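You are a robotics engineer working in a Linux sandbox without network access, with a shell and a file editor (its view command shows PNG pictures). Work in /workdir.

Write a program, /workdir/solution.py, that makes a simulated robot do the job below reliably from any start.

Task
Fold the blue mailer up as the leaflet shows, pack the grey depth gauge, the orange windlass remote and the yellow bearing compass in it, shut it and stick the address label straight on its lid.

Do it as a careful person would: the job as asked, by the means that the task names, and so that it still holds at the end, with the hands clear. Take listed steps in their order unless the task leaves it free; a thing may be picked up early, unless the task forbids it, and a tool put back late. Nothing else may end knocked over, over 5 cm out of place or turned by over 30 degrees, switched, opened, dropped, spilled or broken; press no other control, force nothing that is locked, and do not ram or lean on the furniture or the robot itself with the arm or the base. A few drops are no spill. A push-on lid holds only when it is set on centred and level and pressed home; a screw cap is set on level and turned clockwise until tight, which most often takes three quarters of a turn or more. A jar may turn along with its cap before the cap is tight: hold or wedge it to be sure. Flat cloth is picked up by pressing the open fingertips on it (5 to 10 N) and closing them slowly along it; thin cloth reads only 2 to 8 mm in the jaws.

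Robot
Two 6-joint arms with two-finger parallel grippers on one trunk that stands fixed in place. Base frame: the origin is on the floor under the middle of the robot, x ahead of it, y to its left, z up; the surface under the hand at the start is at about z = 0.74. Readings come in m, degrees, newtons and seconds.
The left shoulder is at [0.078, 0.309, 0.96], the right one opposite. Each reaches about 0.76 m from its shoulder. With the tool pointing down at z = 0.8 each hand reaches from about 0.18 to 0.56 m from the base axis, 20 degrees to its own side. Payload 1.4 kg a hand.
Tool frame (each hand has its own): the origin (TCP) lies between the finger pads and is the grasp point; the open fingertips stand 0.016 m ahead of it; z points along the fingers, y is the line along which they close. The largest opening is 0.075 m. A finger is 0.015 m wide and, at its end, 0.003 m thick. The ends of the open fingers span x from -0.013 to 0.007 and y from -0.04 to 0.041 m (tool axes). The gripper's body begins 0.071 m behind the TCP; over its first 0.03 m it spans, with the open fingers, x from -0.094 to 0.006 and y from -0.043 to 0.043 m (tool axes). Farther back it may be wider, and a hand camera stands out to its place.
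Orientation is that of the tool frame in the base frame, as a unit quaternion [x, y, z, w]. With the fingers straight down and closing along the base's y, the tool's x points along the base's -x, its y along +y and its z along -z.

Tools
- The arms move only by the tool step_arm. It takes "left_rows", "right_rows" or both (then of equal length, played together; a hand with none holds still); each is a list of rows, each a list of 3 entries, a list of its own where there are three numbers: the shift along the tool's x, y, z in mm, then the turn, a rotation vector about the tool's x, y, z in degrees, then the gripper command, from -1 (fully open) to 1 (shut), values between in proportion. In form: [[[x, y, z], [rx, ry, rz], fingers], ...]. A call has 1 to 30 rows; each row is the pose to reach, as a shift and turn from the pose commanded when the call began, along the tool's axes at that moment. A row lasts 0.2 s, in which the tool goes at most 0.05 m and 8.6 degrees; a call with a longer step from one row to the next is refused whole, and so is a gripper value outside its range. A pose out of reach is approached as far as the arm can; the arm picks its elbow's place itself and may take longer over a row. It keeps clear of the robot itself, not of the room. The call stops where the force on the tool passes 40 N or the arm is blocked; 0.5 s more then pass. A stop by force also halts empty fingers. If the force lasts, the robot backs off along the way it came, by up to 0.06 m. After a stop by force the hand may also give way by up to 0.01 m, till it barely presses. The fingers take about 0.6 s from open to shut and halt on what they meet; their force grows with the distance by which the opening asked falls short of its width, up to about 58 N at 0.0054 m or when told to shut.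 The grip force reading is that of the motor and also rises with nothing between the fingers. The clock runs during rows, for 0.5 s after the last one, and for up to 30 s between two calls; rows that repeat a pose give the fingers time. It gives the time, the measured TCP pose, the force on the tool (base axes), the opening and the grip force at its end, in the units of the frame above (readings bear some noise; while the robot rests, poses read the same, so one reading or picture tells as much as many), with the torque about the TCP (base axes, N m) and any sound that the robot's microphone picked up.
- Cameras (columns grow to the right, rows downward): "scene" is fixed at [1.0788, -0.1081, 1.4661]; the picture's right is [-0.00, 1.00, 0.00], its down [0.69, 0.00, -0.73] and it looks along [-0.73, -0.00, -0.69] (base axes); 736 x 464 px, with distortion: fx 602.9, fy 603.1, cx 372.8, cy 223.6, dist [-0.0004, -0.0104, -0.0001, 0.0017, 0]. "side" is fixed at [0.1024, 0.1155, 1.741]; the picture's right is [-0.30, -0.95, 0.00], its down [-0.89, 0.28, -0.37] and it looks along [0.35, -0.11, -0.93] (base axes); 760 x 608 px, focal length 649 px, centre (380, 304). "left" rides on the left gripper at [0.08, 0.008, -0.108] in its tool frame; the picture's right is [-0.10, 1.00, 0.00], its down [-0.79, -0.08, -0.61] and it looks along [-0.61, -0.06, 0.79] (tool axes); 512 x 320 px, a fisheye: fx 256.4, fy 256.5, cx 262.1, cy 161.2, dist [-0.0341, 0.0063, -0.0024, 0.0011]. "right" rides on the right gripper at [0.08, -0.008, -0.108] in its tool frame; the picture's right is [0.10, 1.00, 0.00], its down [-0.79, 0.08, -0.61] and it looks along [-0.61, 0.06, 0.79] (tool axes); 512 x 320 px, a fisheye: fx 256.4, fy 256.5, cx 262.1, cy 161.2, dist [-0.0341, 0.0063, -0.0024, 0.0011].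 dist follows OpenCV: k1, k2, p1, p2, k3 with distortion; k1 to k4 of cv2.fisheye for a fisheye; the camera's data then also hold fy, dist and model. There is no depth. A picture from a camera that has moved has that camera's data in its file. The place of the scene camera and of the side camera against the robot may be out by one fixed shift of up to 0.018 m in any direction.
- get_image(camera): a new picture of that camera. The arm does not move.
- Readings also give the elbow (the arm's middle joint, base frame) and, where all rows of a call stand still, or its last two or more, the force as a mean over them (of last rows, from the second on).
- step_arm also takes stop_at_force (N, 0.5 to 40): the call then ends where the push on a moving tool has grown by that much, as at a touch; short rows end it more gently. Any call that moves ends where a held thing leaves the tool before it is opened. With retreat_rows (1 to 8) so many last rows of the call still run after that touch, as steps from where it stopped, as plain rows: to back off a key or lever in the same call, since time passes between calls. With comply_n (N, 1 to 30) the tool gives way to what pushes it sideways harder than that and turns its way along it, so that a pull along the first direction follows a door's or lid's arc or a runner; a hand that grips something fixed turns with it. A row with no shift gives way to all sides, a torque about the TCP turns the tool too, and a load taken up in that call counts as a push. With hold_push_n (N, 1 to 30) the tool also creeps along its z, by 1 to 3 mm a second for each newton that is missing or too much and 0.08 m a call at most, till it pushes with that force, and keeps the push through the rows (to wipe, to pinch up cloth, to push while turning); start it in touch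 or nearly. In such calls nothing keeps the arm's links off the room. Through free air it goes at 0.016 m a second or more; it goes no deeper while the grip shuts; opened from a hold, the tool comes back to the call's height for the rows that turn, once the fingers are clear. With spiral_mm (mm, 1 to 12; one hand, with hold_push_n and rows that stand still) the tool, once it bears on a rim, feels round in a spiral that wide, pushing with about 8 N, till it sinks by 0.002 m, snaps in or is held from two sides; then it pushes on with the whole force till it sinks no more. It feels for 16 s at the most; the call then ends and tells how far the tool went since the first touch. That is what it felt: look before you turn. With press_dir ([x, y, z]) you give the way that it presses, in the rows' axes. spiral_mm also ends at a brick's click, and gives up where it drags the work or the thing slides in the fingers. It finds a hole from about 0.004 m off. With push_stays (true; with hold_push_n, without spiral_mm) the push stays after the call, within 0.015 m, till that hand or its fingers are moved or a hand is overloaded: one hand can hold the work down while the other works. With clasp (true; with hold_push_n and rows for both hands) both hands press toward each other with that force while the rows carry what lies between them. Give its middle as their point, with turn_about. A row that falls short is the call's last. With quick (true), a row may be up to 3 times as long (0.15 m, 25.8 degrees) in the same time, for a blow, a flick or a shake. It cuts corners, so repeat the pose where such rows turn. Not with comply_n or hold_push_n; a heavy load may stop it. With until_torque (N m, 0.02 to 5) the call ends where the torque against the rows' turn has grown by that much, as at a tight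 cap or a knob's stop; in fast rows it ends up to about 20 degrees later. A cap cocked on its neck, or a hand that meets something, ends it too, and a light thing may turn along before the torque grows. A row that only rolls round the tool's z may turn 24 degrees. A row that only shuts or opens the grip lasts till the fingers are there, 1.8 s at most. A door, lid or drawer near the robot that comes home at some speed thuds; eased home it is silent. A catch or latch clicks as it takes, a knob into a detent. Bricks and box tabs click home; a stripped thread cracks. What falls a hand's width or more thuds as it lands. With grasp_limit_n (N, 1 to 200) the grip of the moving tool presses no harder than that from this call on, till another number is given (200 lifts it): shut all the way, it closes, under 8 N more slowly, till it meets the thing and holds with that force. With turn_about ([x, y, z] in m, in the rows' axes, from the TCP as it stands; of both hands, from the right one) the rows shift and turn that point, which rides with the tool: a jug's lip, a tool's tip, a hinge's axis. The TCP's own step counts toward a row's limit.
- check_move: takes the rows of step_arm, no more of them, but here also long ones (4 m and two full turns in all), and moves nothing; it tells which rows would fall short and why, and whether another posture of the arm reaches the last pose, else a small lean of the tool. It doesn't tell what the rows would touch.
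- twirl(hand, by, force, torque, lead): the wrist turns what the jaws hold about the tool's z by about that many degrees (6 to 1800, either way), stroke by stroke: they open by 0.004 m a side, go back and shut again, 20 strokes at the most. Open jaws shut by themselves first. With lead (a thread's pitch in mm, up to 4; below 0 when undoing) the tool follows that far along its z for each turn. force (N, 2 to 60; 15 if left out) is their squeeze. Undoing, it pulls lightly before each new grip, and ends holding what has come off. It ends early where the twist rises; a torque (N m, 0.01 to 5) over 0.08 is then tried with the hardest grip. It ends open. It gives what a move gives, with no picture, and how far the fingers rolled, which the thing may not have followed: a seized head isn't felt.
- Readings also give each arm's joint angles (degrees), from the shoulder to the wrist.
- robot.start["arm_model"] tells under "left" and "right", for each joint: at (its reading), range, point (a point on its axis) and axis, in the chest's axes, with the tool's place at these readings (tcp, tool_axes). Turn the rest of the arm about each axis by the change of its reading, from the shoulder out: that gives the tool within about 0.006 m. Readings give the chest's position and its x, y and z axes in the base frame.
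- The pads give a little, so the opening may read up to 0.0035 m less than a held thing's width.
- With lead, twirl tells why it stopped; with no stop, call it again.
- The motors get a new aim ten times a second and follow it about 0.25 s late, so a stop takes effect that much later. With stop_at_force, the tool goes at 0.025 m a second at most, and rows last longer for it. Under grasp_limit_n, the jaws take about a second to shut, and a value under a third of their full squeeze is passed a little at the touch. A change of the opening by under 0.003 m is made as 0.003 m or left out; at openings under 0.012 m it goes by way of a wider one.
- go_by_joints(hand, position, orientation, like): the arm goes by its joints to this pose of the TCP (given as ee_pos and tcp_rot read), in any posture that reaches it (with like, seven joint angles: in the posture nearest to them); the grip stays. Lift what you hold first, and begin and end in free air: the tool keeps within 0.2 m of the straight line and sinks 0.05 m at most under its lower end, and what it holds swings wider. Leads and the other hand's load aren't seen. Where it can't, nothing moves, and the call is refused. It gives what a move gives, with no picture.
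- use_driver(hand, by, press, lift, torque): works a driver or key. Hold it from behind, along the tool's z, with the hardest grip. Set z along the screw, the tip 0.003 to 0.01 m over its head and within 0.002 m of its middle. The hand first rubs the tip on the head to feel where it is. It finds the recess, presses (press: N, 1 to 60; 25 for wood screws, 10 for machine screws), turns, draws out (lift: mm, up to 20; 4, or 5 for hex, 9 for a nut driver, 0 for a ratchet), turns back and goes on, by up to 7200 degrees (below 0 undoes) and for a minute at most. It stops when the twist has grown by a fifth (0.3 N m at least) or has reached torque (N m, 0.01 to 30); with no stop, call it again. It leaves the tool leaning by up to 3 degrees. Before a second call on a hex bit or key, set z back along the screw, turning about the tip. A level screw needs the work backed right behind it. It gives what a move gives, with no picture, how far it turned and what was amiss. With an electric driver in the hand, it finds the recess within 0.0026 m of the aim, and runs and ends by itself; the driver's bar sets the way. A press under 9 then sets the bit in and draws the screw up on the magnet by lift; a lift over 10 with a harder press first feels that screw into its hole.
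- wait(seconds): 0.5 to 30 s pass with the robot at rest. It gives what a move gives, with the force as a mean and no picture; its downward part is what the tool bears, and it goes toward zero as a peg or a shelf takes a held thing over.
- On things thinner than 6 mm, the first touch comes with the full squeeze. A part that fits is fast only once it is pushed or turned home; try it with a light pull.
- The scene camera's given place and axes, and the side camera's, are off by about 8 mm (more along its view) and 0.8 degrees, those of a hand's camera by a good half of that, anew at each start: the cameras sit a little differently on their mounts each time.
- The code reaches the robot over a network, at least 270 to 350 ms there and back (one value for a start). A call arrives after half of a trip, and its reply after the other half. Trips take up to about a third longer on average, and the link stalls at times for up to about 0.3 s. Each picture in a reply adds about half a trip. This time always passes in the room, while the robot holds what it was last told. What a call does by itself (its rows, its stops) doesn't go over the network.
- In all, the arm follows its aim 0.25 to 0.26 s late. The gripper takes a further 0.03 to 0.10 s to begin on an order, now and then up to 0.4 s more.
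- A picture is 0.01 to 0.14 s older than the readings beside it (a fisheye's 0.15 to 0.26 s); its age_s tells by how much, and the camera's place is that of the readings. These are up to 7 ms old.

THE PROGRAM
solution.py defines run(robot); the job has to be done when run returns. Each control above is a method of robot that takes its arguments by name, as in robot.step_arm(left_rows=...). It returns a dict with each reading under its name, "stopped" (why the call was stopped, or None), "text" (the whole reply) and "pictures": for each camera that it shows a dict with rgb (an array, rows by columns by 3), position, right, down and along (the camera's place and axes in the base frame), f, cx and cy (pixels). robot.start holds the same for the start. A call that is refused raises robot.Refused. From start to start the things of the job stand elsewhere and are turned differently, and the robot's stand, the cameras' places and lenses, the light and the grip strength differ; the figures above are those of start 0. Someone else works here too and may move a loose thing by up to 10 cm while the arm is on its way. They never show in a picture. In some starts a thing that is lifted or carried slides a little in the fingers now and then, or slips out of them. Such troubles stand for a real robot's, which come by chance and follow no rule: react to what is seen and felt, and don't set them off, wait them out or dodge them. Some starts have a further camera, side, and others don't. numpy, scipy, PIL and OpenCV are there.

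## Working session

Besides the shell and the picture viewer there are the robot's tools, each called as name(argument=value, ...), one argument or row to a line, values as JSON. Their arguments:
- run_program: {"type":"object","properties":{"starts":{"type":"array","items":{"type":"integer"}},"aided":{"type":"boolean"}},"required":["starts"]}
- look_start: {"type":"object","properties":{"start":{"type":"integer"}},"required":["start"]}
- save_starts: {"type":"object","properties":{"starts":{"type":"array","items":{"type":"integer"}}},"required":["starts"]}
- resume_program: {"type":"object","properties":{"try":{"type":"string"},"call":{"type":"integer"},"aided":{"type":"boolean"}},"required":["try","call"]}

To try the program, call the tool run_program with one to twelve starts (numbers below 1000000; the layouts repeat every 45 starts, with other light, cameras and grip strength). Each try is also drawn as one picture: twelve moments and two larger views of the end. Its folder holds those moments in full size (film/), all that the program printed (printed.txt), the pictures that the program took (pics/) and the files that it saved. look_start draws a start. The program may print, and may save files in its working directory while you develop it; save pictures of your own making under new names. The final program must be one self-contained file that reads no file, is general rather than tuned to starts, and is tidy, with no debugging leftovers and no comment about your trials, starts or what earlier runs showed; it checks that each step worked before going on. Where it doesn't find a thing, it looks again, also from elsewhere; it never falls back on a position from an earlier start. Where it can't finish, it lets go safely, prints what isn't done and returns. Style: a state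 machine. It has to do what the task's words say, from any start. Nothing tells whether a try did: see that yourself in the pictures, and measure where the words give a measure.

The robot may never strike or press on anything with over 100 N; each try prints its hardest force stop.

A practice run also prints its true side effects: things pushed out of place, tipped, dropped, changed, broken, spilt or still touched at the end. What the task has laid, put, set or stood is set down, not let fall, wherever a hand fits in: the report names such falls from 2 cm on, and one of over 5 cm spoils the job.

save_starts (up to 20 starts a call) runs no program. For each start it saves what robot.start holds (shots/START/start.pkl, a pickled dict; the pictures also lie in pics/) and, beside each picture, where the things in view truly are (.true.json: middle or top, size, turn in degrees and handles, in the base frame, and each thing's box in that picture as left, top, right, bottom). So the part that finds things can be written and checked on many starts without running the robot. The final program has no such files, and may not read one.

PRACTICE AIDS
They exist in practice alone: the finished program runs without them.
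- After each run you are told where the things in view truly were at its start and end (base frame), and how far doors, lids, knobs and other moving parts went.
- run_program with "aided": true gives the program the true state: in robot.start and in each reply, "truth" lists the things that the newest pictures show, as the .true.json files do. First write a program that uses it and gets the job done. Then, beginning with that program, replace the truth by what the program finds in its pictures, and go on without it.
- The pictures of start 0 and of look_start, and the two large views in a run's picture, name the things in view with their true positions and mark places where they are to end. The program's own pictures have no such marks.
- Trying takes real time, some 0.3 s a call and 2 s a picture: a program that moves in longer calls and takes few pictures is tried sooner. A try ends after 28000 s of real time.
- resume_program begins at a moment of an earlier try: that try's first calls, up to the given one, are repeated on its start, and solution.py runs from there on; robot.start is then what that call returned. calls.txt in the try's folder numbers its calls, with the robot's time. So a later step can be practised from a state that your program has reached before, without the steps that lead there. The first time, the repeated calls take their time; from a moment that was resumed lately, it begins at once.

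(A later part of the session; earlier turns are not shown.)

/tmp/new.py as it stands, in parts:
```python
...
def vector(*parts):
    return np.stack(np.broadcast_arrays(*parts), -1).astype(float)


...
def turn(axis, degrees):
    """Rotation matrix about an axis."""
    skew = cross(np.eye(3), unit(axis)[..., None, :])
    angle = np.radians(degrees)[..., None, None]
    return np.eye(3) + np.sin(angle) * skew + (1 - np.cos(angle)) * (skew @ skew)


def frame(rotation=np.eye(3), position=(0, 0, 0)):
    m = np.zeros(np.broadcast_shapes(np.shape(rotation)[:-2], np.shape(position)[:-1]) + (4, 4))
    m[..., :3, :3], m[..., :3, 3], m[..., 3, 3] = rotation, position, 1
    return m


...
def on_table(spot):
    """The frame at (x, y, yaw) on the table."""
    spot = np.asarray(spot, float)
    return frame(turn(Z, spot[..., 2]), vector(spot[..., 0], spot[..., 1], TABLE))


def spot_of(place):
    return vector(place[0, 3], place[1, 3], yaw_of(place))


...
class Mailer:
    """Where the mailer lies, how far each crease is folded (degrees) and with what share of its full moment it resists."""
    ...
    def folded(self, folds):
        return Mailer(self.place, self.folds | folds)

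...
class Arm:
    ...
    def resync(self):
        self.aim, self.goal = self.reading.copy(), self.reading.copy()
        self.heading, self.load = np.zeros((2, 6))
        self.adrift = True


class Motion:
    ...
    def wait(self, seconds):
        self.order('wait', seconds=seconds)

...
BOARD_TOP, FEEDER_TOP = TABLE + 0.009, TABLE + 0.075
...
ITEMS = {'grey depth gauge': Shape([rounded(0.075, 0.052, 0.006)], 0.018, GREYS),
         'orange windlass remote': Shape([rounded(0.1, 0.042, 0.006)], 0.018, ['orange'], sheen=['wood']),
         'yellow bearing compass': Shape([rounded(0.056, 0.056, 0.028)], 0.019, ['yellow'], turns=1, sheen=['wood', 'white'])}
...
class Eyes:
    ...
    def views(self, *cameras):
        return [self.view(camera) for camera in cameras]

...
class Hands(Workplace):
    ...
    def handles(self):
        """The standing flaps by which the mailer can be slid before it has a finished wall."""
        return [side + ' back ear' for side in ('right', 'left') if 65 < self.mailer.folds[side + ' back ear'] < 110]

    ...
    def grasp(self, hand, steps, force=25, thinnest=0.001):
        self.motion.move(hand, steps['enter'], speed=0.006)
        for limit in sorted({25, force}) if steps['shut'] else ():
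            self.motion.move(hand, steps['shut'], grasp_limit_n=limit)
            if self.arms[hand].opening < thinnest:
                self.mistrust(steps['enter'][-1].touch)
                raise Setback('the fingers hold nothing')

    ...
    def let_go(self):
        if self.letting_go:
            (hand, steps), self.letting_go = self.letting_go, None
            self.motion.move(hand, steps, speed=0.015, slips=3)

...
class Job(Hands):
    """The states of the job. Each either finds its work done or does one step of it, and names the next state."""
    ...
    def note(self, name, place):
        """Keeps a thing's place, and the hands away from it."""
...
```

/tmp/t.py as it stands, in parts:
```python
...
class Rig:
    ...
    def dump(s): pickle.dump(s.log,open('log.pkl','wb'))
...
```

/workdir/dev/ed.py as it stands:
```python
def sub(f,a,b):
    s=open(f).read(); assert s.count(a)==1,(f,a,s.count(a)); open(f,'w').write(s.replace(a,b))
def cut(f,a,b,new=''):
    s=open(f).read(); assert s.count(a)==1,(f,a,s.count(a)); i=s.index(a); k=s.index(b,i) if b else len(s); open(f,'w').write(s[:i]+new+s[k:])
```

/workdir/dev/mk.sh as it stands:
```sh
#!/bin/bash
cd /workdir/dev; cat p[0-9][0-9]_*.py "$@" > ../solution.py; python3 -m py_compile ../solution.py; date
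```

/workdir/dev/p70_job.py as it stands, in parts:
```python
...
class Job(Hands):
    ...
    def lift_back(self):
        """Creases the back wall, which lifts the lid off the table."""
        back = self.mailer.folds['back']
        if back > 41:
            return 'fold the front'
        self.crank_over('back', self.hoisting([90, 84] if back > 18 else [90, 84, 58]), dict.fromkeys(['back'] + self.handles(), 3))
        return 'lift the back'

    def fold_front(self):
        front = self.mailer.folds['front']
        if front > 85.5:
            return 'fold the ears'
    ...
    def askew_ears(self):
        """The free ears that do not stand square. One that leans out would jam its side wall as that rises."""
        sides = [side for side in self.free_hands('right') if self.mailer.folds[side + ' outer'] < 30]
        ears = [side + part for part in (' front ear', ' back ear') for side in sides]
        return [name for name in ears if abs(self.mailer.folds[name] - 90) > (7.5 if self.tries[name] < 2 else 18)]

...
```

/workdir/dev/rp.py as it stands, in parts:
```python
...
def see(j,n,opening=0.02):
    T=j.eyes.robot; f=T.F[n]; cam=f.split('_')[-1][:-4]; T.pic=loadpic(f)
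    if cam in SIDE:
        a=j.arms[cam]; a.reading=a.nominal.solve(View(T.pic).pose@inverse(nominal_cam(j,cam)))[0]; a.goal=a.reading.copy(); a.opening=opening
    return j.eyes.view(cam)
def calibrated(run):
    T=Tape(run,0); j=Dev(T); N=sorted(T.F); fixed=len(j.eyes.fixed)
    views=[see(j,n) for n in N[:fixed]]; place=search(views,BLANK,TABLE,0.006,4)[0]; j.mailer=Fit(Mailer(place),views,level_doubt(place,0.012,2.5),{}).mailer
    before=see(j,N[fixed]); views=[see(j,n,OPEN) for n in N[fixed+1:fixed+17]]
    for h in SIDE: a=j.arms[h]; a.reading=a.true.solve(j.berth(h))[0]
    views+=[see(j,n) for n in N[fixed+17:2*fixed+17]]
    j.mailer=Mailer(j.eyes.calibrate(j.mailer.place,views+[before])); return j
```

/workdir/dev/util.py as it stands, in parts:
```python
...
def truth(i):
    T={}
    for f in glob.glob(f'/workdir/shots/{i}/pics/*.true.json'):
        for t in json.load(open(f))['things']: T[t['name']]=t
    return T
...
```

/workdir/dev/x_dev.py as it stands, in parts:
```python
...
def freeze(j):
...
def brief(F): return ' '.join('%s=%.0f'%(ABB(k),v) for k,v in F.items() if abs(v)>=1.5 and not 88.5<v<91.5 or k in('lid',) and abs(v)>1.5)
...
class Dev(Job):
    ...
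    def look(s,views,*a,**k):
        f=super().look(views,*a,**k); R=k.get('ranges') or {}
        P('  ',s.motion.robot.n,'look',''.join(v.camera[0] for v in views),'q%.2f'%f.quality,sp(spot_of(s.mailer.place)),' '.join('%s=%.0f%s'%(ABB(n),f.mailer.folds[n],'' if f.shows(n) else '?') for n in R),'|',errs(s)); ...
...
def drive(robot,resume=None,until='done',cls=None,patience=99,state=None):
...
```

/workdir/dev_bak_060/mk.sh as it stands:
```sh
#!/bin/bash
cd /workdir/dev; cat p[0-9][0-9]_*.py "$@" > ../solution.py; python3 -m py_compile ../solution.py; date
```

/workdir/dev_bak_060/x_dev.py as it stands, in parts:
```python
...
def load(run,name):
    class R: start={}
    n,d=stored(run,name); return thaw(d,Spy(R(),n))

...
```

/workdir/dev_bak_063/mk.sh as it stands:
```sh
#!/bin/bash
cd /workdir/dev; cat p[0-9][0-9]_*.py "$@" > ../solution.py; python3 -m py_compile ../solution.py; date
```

```bash
cd /workdir/dev; python3 - <<'E'
from ed import *
sub('p70_job.py',"""dict.fromkeys(['back'] + self.handles(), 3))
            self.grasp(worker.hand, steps, 200)
""","""dict.fromkeys(['back'] + self.handles(), 3))
            if self.askew_ears():
                self.let_go()
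                return 'fold the ears'
            self.grasp(worker.hand, steps, 200)
""")
E
sed -n 495,560p ../runs/078_start118/calls.txt | cut -c1-150; cat p50_work.py | head -150
```

```text
495 1117.5 s get_image
496 1152.4 s step_arm
497 1154.0 s step_arm
498 1157.1 s step_arm
499 1158.2 s step_arm
500 1159.2 s step_arm
501 1160.3 s step_arm
502 1160.7 s get_image
503 1161.2 s get_image
504 1162.6 s step_arm
505 1163.7 s step_arm
506 1164.8 s step_arm
507 1166.8 s step_arm
508 1169.3 s step_arm
509 1170.8 s step_arm
510 1171.8 s step_arm
511 1172.9 s step_arm
512 1174.2 s step_arm
513 1175.6 s step_arm
514 1177.0 s step_arm
515 1178.9 s step_arm
516 1179.9 s step_arm
517 1182.2 s step_arm
518 1182.5 s get_image
519 1182.9 s get_image
520 1205.4 s step_arm
521 1206.5 s step_arm
522 1206.8 s get_image
523 1207.3 s get_image
524 1208.8 s step_arm
525 1210.6 s step_arm
526 1211.8 s step_arm
527 1216.7 s step_arm
528 1217.7 s step_arm
529 1218.7 s step_arm
530 1219.9 s step_arm
531 1220.2 s get_image
532 1220.6 s get_image
533 1222.1 s step_arm
534 1224.1 s step_arm
535 1226.7 s step_arm
536 1227.9 s step_arm
537 1230.4 s step_arm
538 1231.7 s step_arm
539 1233.3 s step_arm
540 1233.6 s get_image
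541 1234.1 s get_image
542 1239.8 s step_arm
543 1244.9 s step_arm
544 1245.9 s step_arm
545 1246.2 s get_image
546 1246.7 s get_image
547 1248.1 s step_arm
548 1249.2 s step_arm
549 1251.9 s step_arm
550 1258.7 s step_arm
551 1260.3 s step_arm
552 1265.1 s wait
553 1268.4 s step_arm
554 1268.7 s get_image
555 1269.1 s get_image
556 1278.3 s step_arm
557 1278.7 s get_image
558 1285.1 s step_arm
559 1285.4 s get_image
560 1293.0 s step_arm


# ---------------------------------------------------------------- moving about and watching the mailer

MOST_LAG = 0.145  # an arm that gives way farther than this under a load counts as blocked


def level_doubt(place, metres, degrees):
    return free_twists(place[:3, 3], (metres, metres, 0), (0, 0, degrees))


def merit(margins, liking):
    least = margins.min(-1)
    return np.minimum(least, 0.9) + 0.3 * np.clip(margins, -3, 1.6).mean(-1) + liking * np.clip(least + 0.5, 0, 1)


class Manoeuvre:
    """Named lists of steps, and further margins and a liking by which to choose among such manoeuvres.

    snug is by how much less than the usual margin it may come near the card.
    """

    def __init__(self, margins=(), liking=0.0, snug=0.0, **parts):
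        self.parts, self.margins, self.liking, self.snug = parts, margins, liking, snug

    def __getitem__(self, name):
        return self.parts[name]

    @property
    def steps(self):
        """The steps that are to be checked for room."""
        return [step for part in self.parts.values() for step in part if step.card is not None]


class Errand:
    """What a hand is to do: build makes the manoeuvre from numbers within bounds, for the things as then known."""

    def __init__(self, hand, build, bounds, numbers=None, margin=None):
        self.hand, self.build, self.bounds, self.numbers, self.margin = hand, build, bounds, numbers, margin

    def __call__(self):
        return self.build(*self.numbers)


class Workplace:
    """The robot, the room and the mailer as they are known, and the ways to move among them and look again."""

    def __init__(self, robot):
        self.motion = Motion(robot)
        self.arms = self.motion.arms
        self.eyes = Eyes(self.motion)
        self.room = Room()
        self.random = np.random.default_rng(0)
        self.mailer = None
        self.locked = []  # the side walls whose tabs are home

    def posture(self, hand):
        arm = self.arms[hand]
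        return Posture(arm, arm.joints_at(arm.goal), max(arm.opening, arm.grip), arm.load)

    def sweep(self, errand, around=None):
        """All the room that an arm takes on an errand, as one posture; or else only so much room around its fingers."""
        arm, steps = self.arms[errand.hand], errand().steps
        posture = Posture(arm, np.array([arm.true.solve(step.pose)[0] for step in steps]),
                          np.array([step.opening for step in steps]))
        keep = [0] if around else np.r_[0:len(FINGERS):3, len(FINGERS):posture.balls.shape[1]]
        posture.balls, posture.told = (balls[:, keep].reshape(-1, 4) + (0, 0, 0, around or 0) for balls in (posture.balls, posture.told))
        return posture

    def margins(self, hand, manoeuvre, other=None, moved=np.eye(4)):
        """[try, margin]: the least margins of a stack of manoeuvres, were they moved along with the mailer."""
        arm, steps = self.arms[hand], [step.moved(moved) for step in manoeuvre.steps]
        solved = [arm.true.solve(step.pose) for step in steps]
        reach = np.min([np.minimum(joint_margin(joints) + 4, stretch - 3) for joints, stretch in solved], 0) / 10
        least = np.full(reach.shape + (6,), 2.0)
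        least[:, 0] = reach
        near = reach >= min(0, np.median(reach))
        least[~near, 1:], moved = -3, np.broadcast_to(moved, reach.shape + (4, 4))[near]
        for step, (joints, _) in zip(steps, solved):
            load = step.yielding(arm.true.frames(joints))
            posture = Posture(arm, joints[near], np.broadcast_to(step.opening, reach.shape)[near], load[near])
            least[near] = np.minimum(least[near], self.room.margins(posture, step.card.frames(), other, step.touch, moved))
            if load.any():
                lag = size(arm.true.tool(joints + load)[..., :3, 3] - step.pose[..., :3, 3])
                least[:, 0] = np.minimum(least[:, 0], (MOST_LAG - lag) / 0.035)
                inside = step.at[..., 0] - abs(step.pose[..., 0, 1]) * step.opening / 2 - self.room.edge
                least[:, 4] = np.minimum(least[:, 4], np.where(step.force[..., 2] < -3, inside / 0.015, 2))
        least[:, 5] += manoeuvre.snug
        return np.column_stack([least] + [np.broadcast_to(margin, reach.shape) for margin in manoeuvre.margins])

    def plan(self, errand, other=None):
        """The errand with its best numbers and its least margin; other is the posture to keep clear of."""
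        def rate(tries):
            manoeuvre = errand.build(*tries.T)
            return merit(self.margins(errand.hand, manoeuvre, other), manoeuvre.liking)

        best = optimise(rate, *zip(*errand.bounds), self.random)[0]
        return Errand(errand.hand, errand.build, errand.bounds, best,
                      self.margins(errand.hand, errand.build(*best[:, None]), other).min())

    def travel(self, hand, pose, opening, held=None, settle=True):
        """Takes a hand through free air to a pose; held is what it carries, as balls in the tool's frame."""
        arm = self.arms[hand]
        if arm.adrift:
            self.motion.anchor(hand)
        if arm.grip > opening + 0.01:
            self.motion.move(hand, Step(arm.meant, opening))
        way, angle = apart(arm.meant, pose)
        if way > 0.12 or angle > 25:
            arm.seen = np.zeros(6)
        route = self.room.route(arm, arm.true.solve(pose)[0], max(opening, arm.opening), self.mailer.frames(),
                                self.posture(OTHER[hand]), held)
        if route is None:
            raise Setback(f'no free way for the {hand} hand')
        self.motion.move(hand, [Step(arm.true.tool(joints), opening) for joints in route])
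        if settle:
            self.motion.settle([hand])

    @staticmethod
    def berth(hand):
        """Where a hand waits, its camera toward the mailer."""
        return frame(leaning(-70 * SIDE[hand], 0, -10), (0.31, 0.36 * SIDE[hand], 0.97))

    def parked(self, hand):
        return Posture(self.arms[hand], self.arms[hand].true.solve(self.berth(hand))[0], OPEN)

    def park(self, hand):
        arm = self.arms[hand]
        if apart(arm.meant, self.berth(hand))[0] > 0.02:
            self.travel(hand, self.berth(hand), arm.grip if arm.grip > 0.005 else 0.02, settle=False)

    def gaze(self, hand, point, worth):
        """A view from where a hand's camera looks at a point, if there is room; worth rates the views that it could have."""
        arm, opening = self.arms[hand], 0.02
        yaw, about_x, about_y, distance, off = self.random.uniform((-180, -50, -50, 0.19, 12), (180, 50, 40, 0.36, 42), (2000, 5)).T
        rotation = leaning(yaw, about_x, about_y)
        way = turned(rotation, turned(turn(Y, -off), Z))
        poses = tool_at(rotation, point - scaled(way, distance), CAMERA)
        margins = self.margins(hand, Manoeuvre(hover=[Step(poses, opening, card=self.mailer)]), self.posture(OTHER[hand])).min(1)
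        poses = poses[(margins > 1.2) & (way[:, 2] < -0.4)][:50]
        if len(poses):
            ways = abs(arm.true.solve(poses)[0] - arm.joints).sum(1)
            best = np.argmax([worth(view) for view in self.eyes.imagine(hand, poses, opening)] * (1 - ways / 1500))
            self.travel(hand, poses[best], opening, settle=False)
        return self.eyes.view(hand)

    def behold(self, hand, point, bearing=-Z, radius=0.05):
        """A free view of what lies round a point, if it can be along the given bearing."""
        card, ring = self.mailer.frames(), point + 0.005 * Z + radius * np.vstack([turned(turn(Z, np.arange(0, 360, 45)), X), 0 * X])
```

```bash
cd /workdir/dev; cat p40_arm.py; cat e44.py; cat t106.py t107.py t108.py | head -80
```

```text
# ---------------------------------------------------------------- moving the arms

STIFFNESS = np.radians([80, 80, 80, 10, 10, 10.0])
FRICTION = np.array([0.16, 0.38, 0.25, 0.24, 0.26, 0.22])
SLACK = np.array([0.15, 0.15, 0.2, 0.25, 0.2, 0.25])
SAG = np.array([0, 0.05, 0.08, 0.45, 0.28, 0])
LINK_MASSES = np.array([0, 1.2, 0.98, 0.47, 0.36, 0.6])
LINK_CENTRES = np.array([(0, 0, 0), (0, 0, 0.13), (0.12, 0, 0.05), (0.06, 0, 0.05), (0.03, 0, 0), (0.08, 0, 0)])


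class Setback(Exception):
    """A step did not go as it should."""


TROUBLES = (Setback, ValueError, cv2.error)  # the latter two come from fits to pictures that show too little


def gravity_torque(frames):
    borne = np.triu(np.ones((6, 6))) * LINK_MASSES
    centres = borne @ carry(frames[..., :6, :, :], LINK_CENTRES)
    twists = joint_twists(frames)
    return -9.81 * (twists[..., 2] * borne.sum(1) + (twists[..., 3:] * cross(centres, Z)).sum(-1))


class Step:
    """A true pose of the tool with its opening, and the force that the point `at` is to exert there.

    `card` is the mailer as it will then be, `touch` names the panels that the fingers may touch, and `told` is the
    opening asked for where it differs from the one expected. A step that is `loose` does not move with the mailer.
    """

    loose = False

    def __init__(self, pose, opening, force=(0, 0, 0), at=None, card=None, touch=(), told=None, moment=(0, 0, 0)):
        self.pose, self.opening, self.force, self.moment = pose, opening, np.asarray(force, float), np.asarray(moment, float)
        self.at = carry(pose, (0, 0, TIP)) if at is None else at
        self.card, self.touch, self.told = card, touch, opening if told is None else told

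    def boosted(self, factor):
        return Step(self.pose, self.opening, self.force * factor, self.at, self.card, self.touch, self.told, self.moment)

    def moved(self, m):
        m = np.eye(4) if self.loose else m
        return Step(m @ self.pose, self.opening, turned(m, self.force), carry(m, self.at), self.card, self.touch, self.told,
                    turned(m, self.moment))

    def yielding(self, frames):
        """How far each joint's aim has to lie beyond its place for the force."""
        return (joint_torques(frames, self.at, self.force) + (joint_twists(frames)[..., 3:] * self.moment[..., None, :]).sum(-1)) / STIFFNESS


class Arm:
    """One arm: what it was last told, and how its readings relate to where it truly is."""

    def __init__(self, hand, reading):
        self.hand = hand
        self.nominal, self.true = Linkage(hand), Linkage(hand)
        self.read(reading)
        self.aim, self.grip = self.reading.copy(), self.opening
        self.errors = np.array([np.zeros(6), SAG])
        self.mount = np.eye(4)
        self.seen, self.trim, self.heading, self.load, self.bias = np.zeros((5, 6))
        self.goal, self.step, self.adrift = self.reading.copy(), None, False

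    def read(self, reading):
        self.reading = self.nominal.solve(pose_of(self.hand, reading))[0]
        self.opening = reading[self.hand + '_opening']
        self.squeeze = reading[self.hand + '_grasp_force']
        self.force = np.array(reading[self.hand + '_ft_force'])

    def error(self, q):
        """How far the joints truly are from these readings: by a fixed amount, and by the weight on each."""
        return self.errors[0] + self.errors[1] * gravity_torque(self.nominal.frames(q)) + self.seen

    def joints_at(self, q):
        return q + self.error(q)

    def reading_at(self, joints):
        return joints - self.error(joints - self.errors[0])

    @property
    def joints(self):
        return self.joints_at(self.reading)

    @property
    def pose(self):
        return self.true.tool(self.joints)

    @property
    def meant(self):
        """The true pose that the arm was last sent to."""
        return self.true.tool(self.joints_at(self.goal))

    def row(self, goal, load, opening):
        """The aim that brings the joints to goal against their friction and a load."""
        self.heading = np.where(abs(goal - self.goal) > 0.02, np.sign(goal - self.goal), self.heading)
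        self.goal, self.load = goal, load
        return np.clip(goal + load + self.trim + FRICTION * self.heading, JOINT_LOW + 0.3, JOINT_HIGH - 0.3), opening

    def resync(self):
        self.aim, self.goal = self.reading.copy(), self.reading.copy()
        self.heading, self.load = np.zeros((2, 6))
        self.adrift = True


class Motion:
    """Plays steps on the robot and keeps both arms' state."""

    def __init__(self, robot):
        self.robot, self.reply, self.clicks = robot, robot.start, 0
        self.arms = {hand: Arm(hand, robot.start) for hand in SIDE}

    def order(self, tool, **arguments):
        try:
            self.reply = reply = getattr(self.robot, tool)(**arguments)
        except self.robot.Refused as refusal:
            for hand in SIDE:
                if hand + '_rows' in arguments:
                    self.arms[hand].resync()
            raise Setback(f'a move was refused: {refusal}')
        self.clicks += sum(line.count('click') for line in reply['text'].splitlines() if line.startswith('heard'))
        for arm in self.arms.values():
            arm.read(reply)

    def wait(self, seconds):
        self.order('wait', seconds=seconds)

    def anchor(self, hand):
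        """In free air: tells the robot outright where the arm is to be, so that both count their moves from there."""
        arm = self.arms[hand]
        arm.resync()
        pose = arm.nominal.tool(arm.aim)
        with contextlib.suppress(Setback):
            self.order('go_by_joints', hand=hand, position=pose[:3, 3].tolist(), like=self.reply[hand + '_joint angles'],
                       orientation=Rotation.from_matrix(pose[:3, :3]).as_quat().tolist())
            arm.trim, arm.adrift = np.zeros(6), False

    def rows_for(self, paths, speed, rate):
        """The rows for each hand, and for each row the number of the step that it leads to."""
        rows, numbers, shares = {hand: [] for hand in paths}, [], np.linspace(0, 1, 5)[:, None]
        for k in range(max(len(path) for path in paths.values())):
            legs, count = {}, 1
            for hand, path in paths.items():
                arm, step = self.arms[hand], path[min(k, len(path) - 1)]
                joints = arm.true.solve(step.pose)[0]
                goal, load = arm.reading_at(joints), step.yielding(arm.true.frames(joints))
                arm.bias = arm.bias * load.any()
                load = load + arm.bias
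                legs[hand] = (arm.goal, goal, arm.load, load, step.told)
                for extra, most, most_turn in ((0, speed, rate), (1, 0.035, 6.5)):
                    poses = arm.nominal.tool((arm.goal + extra * arm.load) * (1 - shares) + (goal + extra * load) * shares)
                    way, angle = 4 * np.max(apart(poses[:-1], poses[1:]), axis=1)
                    count = max(count, math.ceil(max(way / most, angle / most_turn) - 0.01))
            for hand, (a, b, load_a, load_b, opening) in legs.items():
                for t in np.arange(1, count + 1) / count:
                    rows[hand].append(self.arms[hand].row(a + t * (b - a), load_a + t * (load_b - load_a), opening))
            numbers += [k] * count
        return rows, numbers

    def play(self, paths, speed=0.03, rate=6.5, slips=0, **options):
        """Goes through the steps of one or both hands.

        speed (m) and rate (degrees) are the most for one row; slips is how often a hold may be lost on the way.
        """
        rows, numbers = self.rows_for(paths, speed, rate)
        for k in range(0, len(numbers), 30):
            call = {}
            for hand, aims in rows.items():
                arm = self.arms[hand]
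                back = inverse(arm.nominal.tool(arm.aim))
                moves = [(back @ arm.nominal.tool(q), opening) for q, opening in aims[k:k + 30]]
                call[hand + '_rows'] = [[(m[:3, 3] * 1000).tolist(), np.degrees(rotvec(m[:3, :3])).tolist(),
                                         float(np.clip(1 - 2 * opening / OPEN, -1, 1))] for m, opening in moves]
                arm.aim, arm.grip = aims[k:k + 30][-1]
            self.order('step_arm', **call, **options)
            if self.reply['stopped'] or 'out of reach' in self.reply['text']:
                holds = {hand: [arm.step] for hand, arm in self.arms.items() if hand not in paths and arm.load.any()}
                for hand in SIDE if self.reply['stopped'] else paths:
                    self.arms[hand].resync()
                slip = re.search(r'row (\d+).*left the tool', self.reply['stopped'] or '')
                if slip and slips:
                    rest = {hand: path[min(numbers[k + int(slip[1]) - 1], len(path) - 1):] for hand, path in paths.items()}
                    return self.play(rest | holds, speed, rate, slips - 1, **options)
                raise Setback(self.reply['stopped'] or 'the arm fell short of a pose')
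        for hand, path in paths.items():
            self.arms[hand].step = path[-1]

    def move(self, hand, steps, **options):
        self.play({hand: steps if isinstance(steps, list) else [steps]}, **options)

    def bear(self, hand, steps, boost=1.0, **options):
        """Goes through steps that push on something, with as much more or less force as it takes to keep up."""
        arm = self.arms[hand]
        for step in steps:
            self.move(hand, step.boosted(boost), **options)
            if size(step.force) > 0.5:
                torques = joint_torques(arm.true.frames(arm.joints), step.at, step.force)
                lack = torques @ (arm.goal - arm.reading) / (torques @ (torques / STIFFNESS))
                boost = float(np.clip(boost + 0.5 * lack, 0.3, 2.2))
        return boost

    def follow(self, paths, within=0.0015, **options):
        """Goes through the steps one by one, and makes up for what the first hand lags behind them."""
        arm = self.arms[next(iter(paths))]
        for steps in zip(*paths.values()):
            for _ in range(3):
                self.play({name: [step] for name, step in zip(paths, steps)}, **options)
                if size(carry(arm.pose, (0, 0, TIP)) - carry(arm.meant, (0, 0, TIP))) < within:
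                    break
                arm.bias = np.clip(arm.bias + 0.7 * (arm.goal - arm.reading), -3, 3)

    def settle(self, hands, within=0.0012):
        """In free air: takes up what the joints still lack of their goal."""
        for _ in range(3):
            paths = {}
            for hand in hands:
                arm = self.arms[hand]
                pose, (way, angle) = arm.meant, apart(arm.pose, arm.meant)
                lack = arm.goal - arm.reading
                if abs(lack).max() > 4:
                    arm.resync()
                    paths[hand] = [Step(pose, arm.grip)]
                elif way > within or angle > 0.6:
                    arm.trim = np.clip(arm.trim + 0.8 * lack, -2, 2)
                    arm.goal = np.where(abs(lack) > 0.08, arm.reading, arm.goal)
                    paths[hand] = [Step(pose, arm.grip)]
            if not paths:
                return
            self.play(paths)
def run(robot):
    j,state,sets=drive(robot,until='crease the flaps')
    A=j.arms['left']; spy=j.motion.robot
    def rep(tag):
        j.eyes.view('scene')
        print(tag,spy.n,'tip',(1000*(carry(A.pose,(0,0,TIP))-(0,0,BOARD_TOP))).round(1),'lag',(1000*(carry(A.pose,(0,0,TIP))-carry(A.meant,(0,0,TIP)))).round(1),'F',A.force.round(1),tr(j,name))
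    j.park('right')
    for name,way,length in((list(ITEMS)[1],Y,.04),(list(ITEMS)[2],Y,.04),(list(ITEMS)[0],-X,.03),(list(ITEMS)[1],-Y,.06),(list(ITEMS)[0],-X,.07)):
      try:
        shape=ITEMS[name]; j.item=name
        j.seek_out(name,'left'); j.room.remove(name)
        heading=max((0,90,180,270),key=lambda h:(j.places[name][:3,:3]@turn(Z,h))[:,0]@way)
        if length==.07: j.room.remove(*ITEMS)
        w=j.plan(Errand('left',lambda *p:rake(j.mailer,shape,j.places[name],heading,length,0.03,*p),RAKING[0.03]),j.parked('right'))
        print(name,length,heading,'%.1f'%w.margin,w.numbers)
        steps=j.approach(name,w); rep('hover')
        j.motion.move('left',steps['enter'],speed=0.005); rep('enter')
        for s in steps['work']:
            j.motion.follow({'left':[s]},0.005,speed=0.005); rep('pull')
        j.motion.move('left',steps['leave'],speed=0.006); rep('left')
        j.note(name, steps['work'][-1].pose @ inverse(steps['enter'][-1].pose) @ j.places[name])
      except Setback as e: print(e)
from rp import *
import sys
j=calibrated('078_start118')
for h,a in j.arms.items(): print(h,'mount',(1000*a.mount[:3,3]).round(1),np.degrees(rotvec(a.mount[:3,:3])).round(2))
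F={'back':88,'front':87,'right front ear':87,'left front ear':87,'right back ear':80,'left back ear':88,'right inner':18,'left inner':13}
j.mailer=Mailer(on_table((.381,-.118,-2.5)),F); ims=[]
tips=np.array([(x,y,z) for x,z in((.007,.016),(-.005,.016),(.007,-.018),(-.021,0),(-.041,-.02)) for y in(-.003,.003)])
for n in (577,586,599,606,612,664):
    V=[see(j,n,0),see(j,n+1)]; f=Job.look(j,V,.005,2,ranges={'right inner':(0,80)}); print(n,f.quality,brief(f.mailer.folds))
    for v in f.views:
        P_=v.project(carry(j.arms['right'].pose,tips)); c=P_[:4].mean(0).round().astype(int); r=36 if v.camera=='scene' else 72; s=360//(2*r)*1
        im=overlay(v,f.mailer,s*1); 
        for p in (P_+.5)*s-.5: cv2.circle(im,tuple(int(q) for q in p),2,(255,0,0),-1)
        ims.append(cv2.resize(gam(im[max((c[1]-r)*s,0):(c[1]+r)*s,(c[0]-r)*s:(c[0]+r)*s]),(360,360)))
tile(ims,4)
from lib import *
for run in sorted(glob.glob('/workdir/runs/0[67]*_start*')):
    if not os.path.exists(run+'/calls.pkl'): continue
    C=pickle.load(open(run+'/calls.pkl','rb')); T={}; out=[]; cur=None
    for c in C:
        if c.get('truth'): T.update({SHORT(t['name']):t['now'] for t in c['truth'] if 'now' in t})
        st=c.get('stack',[])
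        if 'raise_side' in st:
            if cur is None: cur=dict(T); cur['log']=[]
            if 'begin' in st: cur.update(T)
            else: cur['log'].append({k:T.get(k) for k in T if 'outer' in k or 'inner' in k})
        elif cur:
            out.append(cur); cur=None
    for o in out:
        if not o['log']: continue
        for s in SIDE:
            mx=max(l.get(s+' outer') or 0 for l in o['log']); mi=max(l.get(s+' inner') or 0 for l in o['log'])
            if (o.get(s+' outer') or 0)<30 and (mx>5 or mi>(o.get(s+' inner') or 0)+3):
                print(run[-12:].replace('start',''),s[0],'back %.0f ears %.0f %.0f inner %.0f'%tuple(o.get(k,-1) for k in('back',s+' front ear',s+' back ear',s+' inner')),'-> max outer %.0f inner %.0f'%(mx,mi), '<<<' if mx<80 else '')
from lib import *
for back in (84,88,90,92):
  for ear in (76,79,83,86):
    m=Mailer(np.eye(4),{'back':back,'right back ear':ear}); o=PANELS['right back ear'][3]
    P_=np.vstack([carry(m.panel('right back ear'),vector(o[:,0],o[:,1],z)) for z in (0,CARD)])
    f=Flap(m,'right outer'); L=carry(inverse(f.frame),P_); L=L[L[:,0]>0]
    a=np.degrees(np.arctan2(L[:,2]-CARD/2,L[:,0])); k=a.argmin() if len(a) else None
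    print(back,ear,(a[k].round(),(1000*L[k]).round(1)) if len(a) else '')
```

```bash
cd /workdir/dev; export OMP_NUM_THREADS=1 OPENBLAS_NUM_THREADS=1; mkdir -p cp118; cat > t112.py <<'E'
from rp import *
TH=pickle.load(open('things.pkl','rb'))
j=calibrated('078_start118'); i=28
T=truth(i); B,m,L,q,c=TH[i]
j.note('board',B); j.note('leaflet',L); t=T['address label']; j.note('label',frame(turn(Z,t['yaw']+90),(*t['centre'][:2],FEEDER_TOP)))
for n in ITEMS: j.note(n,frame(turn(Z,T[n]['yaw']),(*T[n]['centre'][:2],BOARD_TOP)))
j.room.edge=pickle.load(open('edges.pkl','rb'))[i]
j.wish=vector(0.385,min(B[1,3]-0.34,-0.06),5)
j.mailer=Mailer(on_table((.381,-.119,-2.5)),{'back':43,'front':87,'right front ear':87,'left front ear':87,'right back ear':88,'left back ear':88,'right inner':18,'left inner':14})
V=[see(j,550,.022),see(j,551)]
f=Job.look(j,V,.007,3,{'right back ear':5}); print(f.quality,spot_of(j.mailer.place),brief(j.mailer.folds),j.eyes.calibrated)
j.mailer=j.mailer.folded({'right back ear':88})
pickle.dump({519:('lock the walls',freeze(j))},open('cp118/cp.pkl','wb'))
E
python3 t112.py; cat > e46.py <<'E'
PEEKED={'raise_side'}
_thaw=thaw
def thaw(d,robot,cls=None):
    j=_thaw(d,robot,cls); j.motion.wait(0.5)
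    for a in j.arms.values(): a.resync(); a.grip=a.opening; a.trim=np.zeros(6); a.seen=np.zeros(6)
    j.look(j.eyes.views('right','scene'),0.007,3)
    return j
def run(robot): drive(robot,('../dev/cp118',519),until='fetch an item',patience=6)
E
./mk.sh x_dev.py e46.py; sed -n 150,260p p50_work.py
```

```text
0.6674757281553398 [ 0.382 -0.12  -2.627] fr=87 bk=43 LfrE=87 LbkE=88 Linner=14 RfrE=87 RbkE=75 Rinner=18 True
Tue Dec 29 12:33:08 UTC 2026

        def worth(view):
            seen = view.shows(view.project(ring), 20) & ~view.hidden(ring) & (first_hits(card, view.eye, ring)[0] > 0.995)
            return (2 + unit(point - view.eye) @ bearing) * (0.1 + seen.mean())

        return self.gaze(hand, point, worth)

    def fast_panels(self):
        """The panels that the finished walls hold in place."""
        return [name for side in self.locked for name in wall_parts(side) + ears_of(side) + ['front', 'back']]

    def look(self, views, metres=0.003, degrees=1.0, doubts=(), ranges=()):
        """Fits the mailer to the views. It is taken to be that near to where it was, and its folds within their doubts;
        but it may have been moved farther, and the folds that have ranges may be anywhere within them."""
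        doubts = dict.fromkeys(NAMES[1:], 0.7) | dict.fromkeys(self.fast_panels(), 0.0) | dict.fromkeys(ranges, 7) | dict(doubts)

        def fitted(mailer, wider=1.0):
            return Fit(mailer, views, level_doubt(mailer.place, wider * metres, wider * degrees), doubts)

        fit = fitted(self.mailer)
        if fit.quality < 0.6:
            other = fitted(seek(views, self.mailer, 0.12, 40, {}, self.random), 2)
            fit = other if other.quality > fit.quality + 0.1 else fit

        def better(other):
            """Whether another fit matches clearly more edges and covers no less of the blue."""
            return other.score > fit.score + 20 and np.diff(coverage(views, [fit.mailer, other.mailer]))[0] > -0.0002

        if len(ranges) > 1 and not all(fit.shows(name) for name in ranges):
            other = fitted(seek(views, fit.mailer, 0.003, 1, ranges, self.random))
            fit = other if better(other) else fit
        for name, (low, high) in dict(ranges).items():
            for angle in np.linspace(low + 4, high - 4, 2 + int((high - low) / 22)):
                if abs(angle - fit.mailer.folds[name]) > 9:
                    other = fitted(fit.mailer.folded({name: angle}))
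                    if other.shows(name) and low - 5 < other.mailer.folds[name] < high + 5 and better(other):
                        fit = other
        if fit.quality < 0.35:
            raise Setback('the mailer is not where it was')
        self.eyes.learn(fit)
        self.mailer = fit.mailer.folded({name: self.mailer.folds[name] for name in ranges if not fit.shows(name)})
        return fit

    def measure(self, hands, ranges):
        """Finds the angles of creases within their ranges, from further places where the first views do not tell."""
        views = self.eyes.views(hands[0], 'scene')
        for attempt in range(2 + len(ranges)):
            fit = self.look(views, 0.005, 2, ranges=ranges)
            unclear = [name for name in ranges if not fit.shows(name)]
            if not unclear or attempt > len(ranges):
                return unclear
            name, frames = unclear[attempt % len(unclear)], self.mailer.frames()
            flap = Flap(self.mailer, name)
            views.append(self.gaze(hands[attempt % len(hands)], flap.point(flap.middle, flap.length / 2), lambda view: (
                insight(view, frames, name) * min(min(size(view.eye - old.eye), 0.15) for old in views))))

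    def sights_of(self, hand, count):
        """Joint angles from which a hand's camera looks at the blank."""
        yaw, about_x, about_y, u, v, height = self.random.uniform(
            (-180, -45, -40, -0.08, -0.06, 0.18), (180, 45, 35, 0.16, 0.14, 0.3), (60 * count, 6)).T
        rotation = leaning(yaw, about_x, about_y)
        gaze = turned(rotation, (-0.61, 0, 0.79))
        eye = carry(self.mailer.place, vector(u, SIDE[hand] * v, 0)) + scaled(gaze, height / gaze[:, 2])
        joints, stretch = self.arms[hand].true.solve(tool_at(rotation, eye, CAMERA))
        good = (gaze[:, 2] < -0.6) & (rotation[:, 2, 2] < -0.6) & (np.minimum(joint_margin(joints), stretch) > 8)
        return joints[good][:count]

    def next_sights(self, seen):
        """For both hands at once: the sights most unlike those so far that a straight move leads to."""
        card, choices = self.mailer.frames(), []
        starts = {hand: arm.joints_at(arm.goal) for hand, arm in self.arms.items()}
        for pair in zip(*(self.sights_of(hand, 400) for hand in SIDE)):
            ends = dict(zip(SIDE, pair))
            postures = {hand: Posture(self.arms[hand], np.linspace(starts[hand], ends[hand], 16), OPEN) for hand in SIDE}
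            margins = np.min([self.room.margins(postures[hand], card, postures[OTHER[hand]])[:, 1:].min(1)
                              for hand in SIDE], 0)
            if margins[-1] > 1.6 and margins.min() > min(1.6, margins[0] - 0.1):
                novelty = sum(min([80.0] + [size(ends[hand] - old[hand]) for old in seen]) for hand in SIDE)
                choices.append((novelty - 0.25 * max(abs(ends[hand] - starts[hand]).sum() for hand in SIDE), ends))
                if len(choices) == 6:
                    break
        if not choices:
            raise Setback('no free place to look at the blank from')
        return max(choices, key=lambda choice: choice[0])[1]

    def find_blank(self):
        """Finds the flat blank with the fixed cameras, and keeps the hands well away from what stands round it."""
        views = self.eyes.views(*self.eyes.fixed)
        place = search(views, BLANK, TABLE, 0.006, 4)[0]
        fit = Fit(Mailer(place), views, level_doubt(place, 0.012, 2.5), {})
        if fit.quality < 0.35:
            raise Setback('the flat mailer is not to be seen')
        self.mailer, middle = fit.mailer, on_table(spot_of(fit.mailer.place) * (1, 1, 0))
        self.room.add('leaflet', middle @ shift(0.32, 0, 0) @ LEAFLET_BOX, (0.1, 0.35, 0.16))
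        self.room.add('board', middle, (0.5, 0.2, 0.015))
        self.room.add('basket', middle @ shift(0.15, 0.5, 0), (0.35, 0.32, 0.1))
        self.room.add('feeder', middle @ shift(0.15, -0.42, 0), (0.35, 0.26, 0.09))

    def calibrate(self):
        """Looks at the flat blank from many sides with both hands, to learn where the hands truly are."""
        before, seen, views = self.eyes.view('scene'), [], []
        for _ in range(8):
            seen.append(self.next_sights(seen))
            try:
                self.motion.play({hand: [Step(arm.true.tool(seen[-1][hand]), OPEN)] * 2 for hand, arm in self.arms.items()},
                                 speed=0.035)
            except Setback:
                for hand in SIDE:
                    self.motion.anchor(hand)
            views += self.eyes.views(*SIDE)
        for hand in SIDE:
```

resume_program(
  try="078_start118",
  call=519,
  aided=true,
)

```text
start 118: the program crashed; ended at 1185 s after 2 calls; force stops 0; side effects: none; picture: runs/079_start118/film.png
truly, at the start (base frame, m): blue mailer middle [0.305, -0.174, 0.741], turned -70.0 degrees; grey depth gauge middle [0.575, 0.184, 0.758], turned -92.0 degrees; blue mailer inside top [0.308, -0.173, 0.743], turned -70.0 degrees; orange windlass remote middle [0.485, 0.183, 0.758], turned -85.0 degrees; yellow bearing compass middle [0.4, 0.182, 0.758], turned -89.0 degrees; address label middle [0.479, -0.398, 0.815], turned -106.0 degrees; blue mailer right outer wall middle [0.35, -0.304, 0.741], turned to 0.0 degrees (shut 90.0, open 0.0); blue mailer front wall middle [0.215, -0.206, 0.741], turned to 0.0 degrees (shut 90.0, open 0.0); blue mailer right front ear middle [0.259, -0.326, 0.741], turned to -0.0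 degrees (shut 90.0, open 0.0); blue mailer right wall top middle [0.363, -0.338, 0.741], turned to 0.0 degrees (shut 90.0, open 0.0); blue mailer back wall middle [0.394, -0.143, 0.741], turned to -0.0 degrees (shut 90.0, open 0.0); blue mailer right back ear middle [0.435, -0.263, 0.741], turned to 0.0 degrees (shut 90.0, open 0.0); blue mailer right inner wall middle [0.375, -0.372, 0.741], turned to 0.0 degrees (shut 90.0, open 0.0); blue mailer left outer wall middle [0.259, -0.045, 0.741], turned to 0.0 degrees (shut 90.0, open 0.0); blue mailer lid middle [0.482, -0.111, 0.741], turned to -0.0 degrees (shut 90.0, open 0.0); blue mailer right lid wing middle [0.522, -0.222, 0.741], turned to 0.0 degrees (shut 90.0, open 0.0)
truly, at the end (base frame, m): blue mailer middle [0.379, -0.124, 0.742], turned -93.0 degrees; grey depth gauge middle [0.575, 0.184, 0.758], turned -92.0 degrees; blue mailer inside top [0.383, -0.125, 0.743], turned -93.0 degrees; orange windlass remote middle [0.485, 0.183, 0.758], turned -85.0 degrees; yellow bearing compass middle [0.4, 0.182, 0.758], turned -89.0 degrees; address label middle [0.479, -0.398, 0.815], turned -106.0 degrees; blue mailer right back ear middle [0.44, -0.235, 0.783], turned to 75.1 degrees (shut 90.0, open 0.0); blue mailer right lid wing middle [0.528, -0.25, 0.828], turned to 0.2 degrees (shut 90.0, open 0.0); blue mailer right front ear middle [0.338, -0.224, 0.775], turned to 87.3 degrees (shut 90.0, open 0.0); blue mailer right outer wall middle [0.372, -0.261, 0.742], turned to 0.0 degrees (shut 90.0, open 0.0); blue mailer right wall top middle [0.37, -0.298, 0.742], turned to 0.1 degrees (shut 90.0, open 0.0); blue mailer back wall middle [0.465, -0.129, 0.764], turned to 42.6 degrees (shut 90.0, open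 0.0); blue mailer right inner wall middle [0.368, -0.333, 0.751], turned to 16.7 degrees (shut 90.0, open 0.0); blue mailer lid middle [0.534, -0.133, 0.827], turned to 0.1 degrees (shut 90.0, open 0.0); blue mailer front wall middle [0.316, -0.121, 0.775], turned to 87.4 degrees (shut 90.0, open 0.0); label feeder middle [0.516, -0.409, 0.777], turned -106.0 degrees
truly, parts that move: blue mailer right outer wall turns from 90 (shut) to 0 (open) degrees: 0 at the start, 0 to 0.3 on the way, 0 at the end; blue mailer front wall turns from 90 (shut) to 0 (open) degrees: 0 at the start, 0 to 147.9 on the way, 87.4 at the end; blue mailer right front ear turns from 90 (shut) to 0 (open) degrees: -0 at the start, -31.6 to 147 on the way, 87.3 at the end; blue mailer right wall top turns from 90 (shut) to 0 (open) degrees: 0 at the start, -0.5 to 1.5 on the way, 0.1 at the end; blue mailer back wall turns from 90 (shut) to 0 (open) degrees: -0 at the start, -0.3 to 85.8 on the way, 42.6 at the end; blue mailer right back ear turns from 90 (shut) to 0 (open) degrees: 0 at the start, 0 to 149.8 on the way, 75.1 at the end; blue mailer right inner wall turns from 90 (shut) to 0 (open) degrees: 0 at the start, 0 to 38.6 on the way, 16.7 at the end; blue mailer left outer wall turns from 90 (shut) to 0 (open) degrees: 0 at the start, -0.1 to 0.2 on the way, 0 at the end
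Traceback (most recent call last):
  File "solution.py", line 3283, in run
    def run(robot): drive(robot,('../dev/cp118',519),until='fetch an item',patience=6)
                    ~~~~~^^^^^^^^^^^^^^^^^^^^^^^^^^^^^^^^^^^^^^^^^^^^^^^^^^^^^^^^^^^^^
  File "solution.py", line 3257, in drive
    first,d=stored(*resume); spy.n=resume[1]; j=thaw(d,spy,cls); state=state or first
                                                ~~~~^^^^^^^^^^^
  File "solution.py", line 3281, in thaw
    j.look(j.eyes.views('right','scene'),0.007,3)
           ~~~~~~~~~~~~^^^^^^^^^^^^^^^^^
  File "solution.py", line 1202, in views
    return [self.view(camera) for camera in cameras]
            ~~~~~~~~~^^^^^^^^
  File "solution.py", line 1205, in view
    view = self.last[camera] = View(self.robot.get_image(camera=camera)['pictures'][camera])
                                    ~~~~~~~~~~~~~~~~~~~~^^^^^^^^^^^^^^^
  File "solution.py", line 3157, in f
    s.log.append(dict(n=s.n,cam=kw['camera'],truth=r.get('truth'),state=freeze(s.job)))
                                                                        ~~~~~~^^^^^^^
  File "solution.py", line 3172, in freeze
    return plain(j)
  File "solution.py", line 3169, in plain
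    if type(o).__name__ in('Arm','Motion','Eyes','Room','Mailer','Linkage') or o is j: return dict(__cls=type(o).__name__,**plain({k:v for k,v in o.__dict__.items() if not(k=='arms' and o is not j)}))
                                                                                                                                                  ^^^^^^^^^^
AttributeError: 'NoneType' object has no attribute '__dict__'. Did you mean: '__dir__'?
```

```bash
cd /workdir/dev; sed -i 's/j=_thaw(d,robot,cls); j.motion.wait(0.5)/j=robot.job=_thaw(d,robot,cls); j.motion.wait(0.5)/' e46.py; ./mk.sh x_dev.py e46.py
```

```text
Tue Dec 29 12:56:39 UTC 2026
```

resume_program(
  try="078_start118",
  call=519,
  aided=true,
)

```text
start 118: the program ran to its end; ended at 2003 s after 351 calls; force stops 3, the hardest at 51 N; side effects: ml box left back ear is still touched; picture: runs/080_start118/film.png
truly, at the start (base frame, m): blue mailer middle [0.305, -0.174, 0.741], turned -70.0 degrees; grey depth gauge middle [0.575, 0.184, 0.758], turned -92.0 degrees; blue mailer inside top [0.308, -0.173, 0.743], turned -70.0 degrees; orange windlass remote middle [0.485, 0.183, 0.758], turned -85.0 degrees; yellow bearing compass middle [0.4, 0.182, 0.758], turned -89.0 degrees; address label middle [0.479, -0.398, 0.815], turned -106.0 degrees; blue mailer right outer wall middle [0.35, -0.304, 0.741], turned to 0.0 degrees (shut 90.0, open 0.0); blue mailer front wall middle [0.215, -0.206, 0.741], turned to 0.0 degrees (shut 90.0, open 0.0); blue mailer right front ear middle [0.259, -0.326, 0.741], turned to -0.0 degrees (shut 90.0, open 0.0); blue mailer right wall top middle [0.363, -0.338, 0.741], turned to 0.0 degrees (shut 90.0, open 0.0); blue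 mailer back wall middle [0.394, -0.143, 0.741], turned to -0.0 degrees (shut 90.0, open 0.0); blue mailer right back ear middle [0.435, -0.263, 0.741], turned to 0.0 degrees (shut 90.0, open 0.0); blue mailer right inner wall middle [0.375, -0.372, 0.741], turned to 0.0 degrees (shut 90.0, open 0.0); blue mailer left outer wall middle [0.259, -0.045, 0.741], turned to 0.0 degrees (shut 90.0, open 0.0); blue mailer lid middle [0.482, -0.111, 0.741], turned to -0.0 degrees (shut 90.0, open 0.0); blue mailer right lid wing middle [0.522, -0.222, 0.741], turned to 0.0 degrees (shut 90.0, open 0.0)
truly, at the end (base frame, m): blue mailer middle [0.39, -0.134, 0.741], turned -86.0 degrees; grey depth gauge middle [0.575, 0.184, 0.758], turned -92.0 degrees; blue mailer inside top [0.394, -0.134, 0.743], turned -86.0 degrees; orange windlass remote middle [0.485, 0.183, 0.758], turned -85.0 degrees; yellow bearing compass middle [0.4, 0.182, 0.758], turned -89.0 degrees; address label middle [0.479, -0.398, 0.815], turned -106.0 degrees; blue mailer left back ear middle [0.415, -0.031, 0.773], turned to 88.6 degrees (shut 90.0, open 0.0); blue mailer left front ear middle [0.348, -0.036, 0.774], turned to 87.0 degrees (shut 90.0, open 0.0); blue mailer left outer wall middle [0.38, 0.003, 0.742], turned to 0.1 degrees (shut 90.0, open 0.0); blue mailer left lid wing middle [0.439, -0.013, 0.869], turned to 0.4 degrees (shut 90.0, open 0.0); blue mailer left wall top middle [0.377, 0.039, 0.742], turned to 0.1 degrees (shut 90.0, open 0.0); blue mailer back wall middle [0.45, -0.129, 0.775], turned to 92.2 degrees (shut 90.0, open 0.0); blue mailer left inner wall middle [0.374, 0.075, 0.749], turned to 12.5 degrees (shut 90.0, open 0.0); blue mailer lid middle [0.448, -0.129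, 0.868], turned to -1.2 degrees (shut 90.0, open 0.0); blue mailer front wall middle [0.328, -0.139, 0.775], turned to 88.8 degrees (shut 90.0, open 0.0); blue mailer tuck flap middle [0.447, -0.13, 0.958], turned to 0.0 degrees (shut 90.0, open 0.0)
truly, parts that move: blue mailer right outer wall turns from 90 (shut) to 0 (open) degrees: 0 at the start, 0 to 0.1 on the way, 0 at the end; blue mailer front wall turns from 90 (shut) to 0 (open) degrees: 0 at the start, 0 to 88.8 on the way, 88.8 at the end; blue mailer right front ear turns from 90 (shut) to 0 (open) degrees: -0 at the start, -0 to 103.8 on the way, 86.2 at the end; blue mailer right wall top turns from 90 (shut) to 0 (open) degrees: 0 at the start, 0 to 3.8 on the way, 3.8 at the end; blue mailer back wall turns from 90 (shut) to 0 (open) degrees: -0 at the start, -0 to 92.2 on the way, 92.2 at the end; blue mailer right back ear turns from 90 (shut) to 0 (open) degrees: 0 at the start, 0 to 101 on the way, 72 at the end; blue mailer right inner wall turns from 90 (shut) to 0 (open) degrees: 0 at the start, 0 to 23.9 on the way, 23.8 at the end; blue mailer left outer wall turns from 90 (shut) to 0 (open) degrees: 0 at the start, 0 to 0.8 on the way, 0.1 at the end
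END lock the walls 870 t2003 cpu317 RbkE=72 RfrE=86 Rtop=4 bk=92 Rinner=24 LfrE=87 Linner=12
604 lock the walls: stopped in row 3 (right hand): the force on the tool passed its limit 
645 lock the walls: stopped in row 2 (right hand): the force on the tool passed its limit 
685 lock the walls: stopped in row 3 (right hand): the force on the tool passed its limit
```

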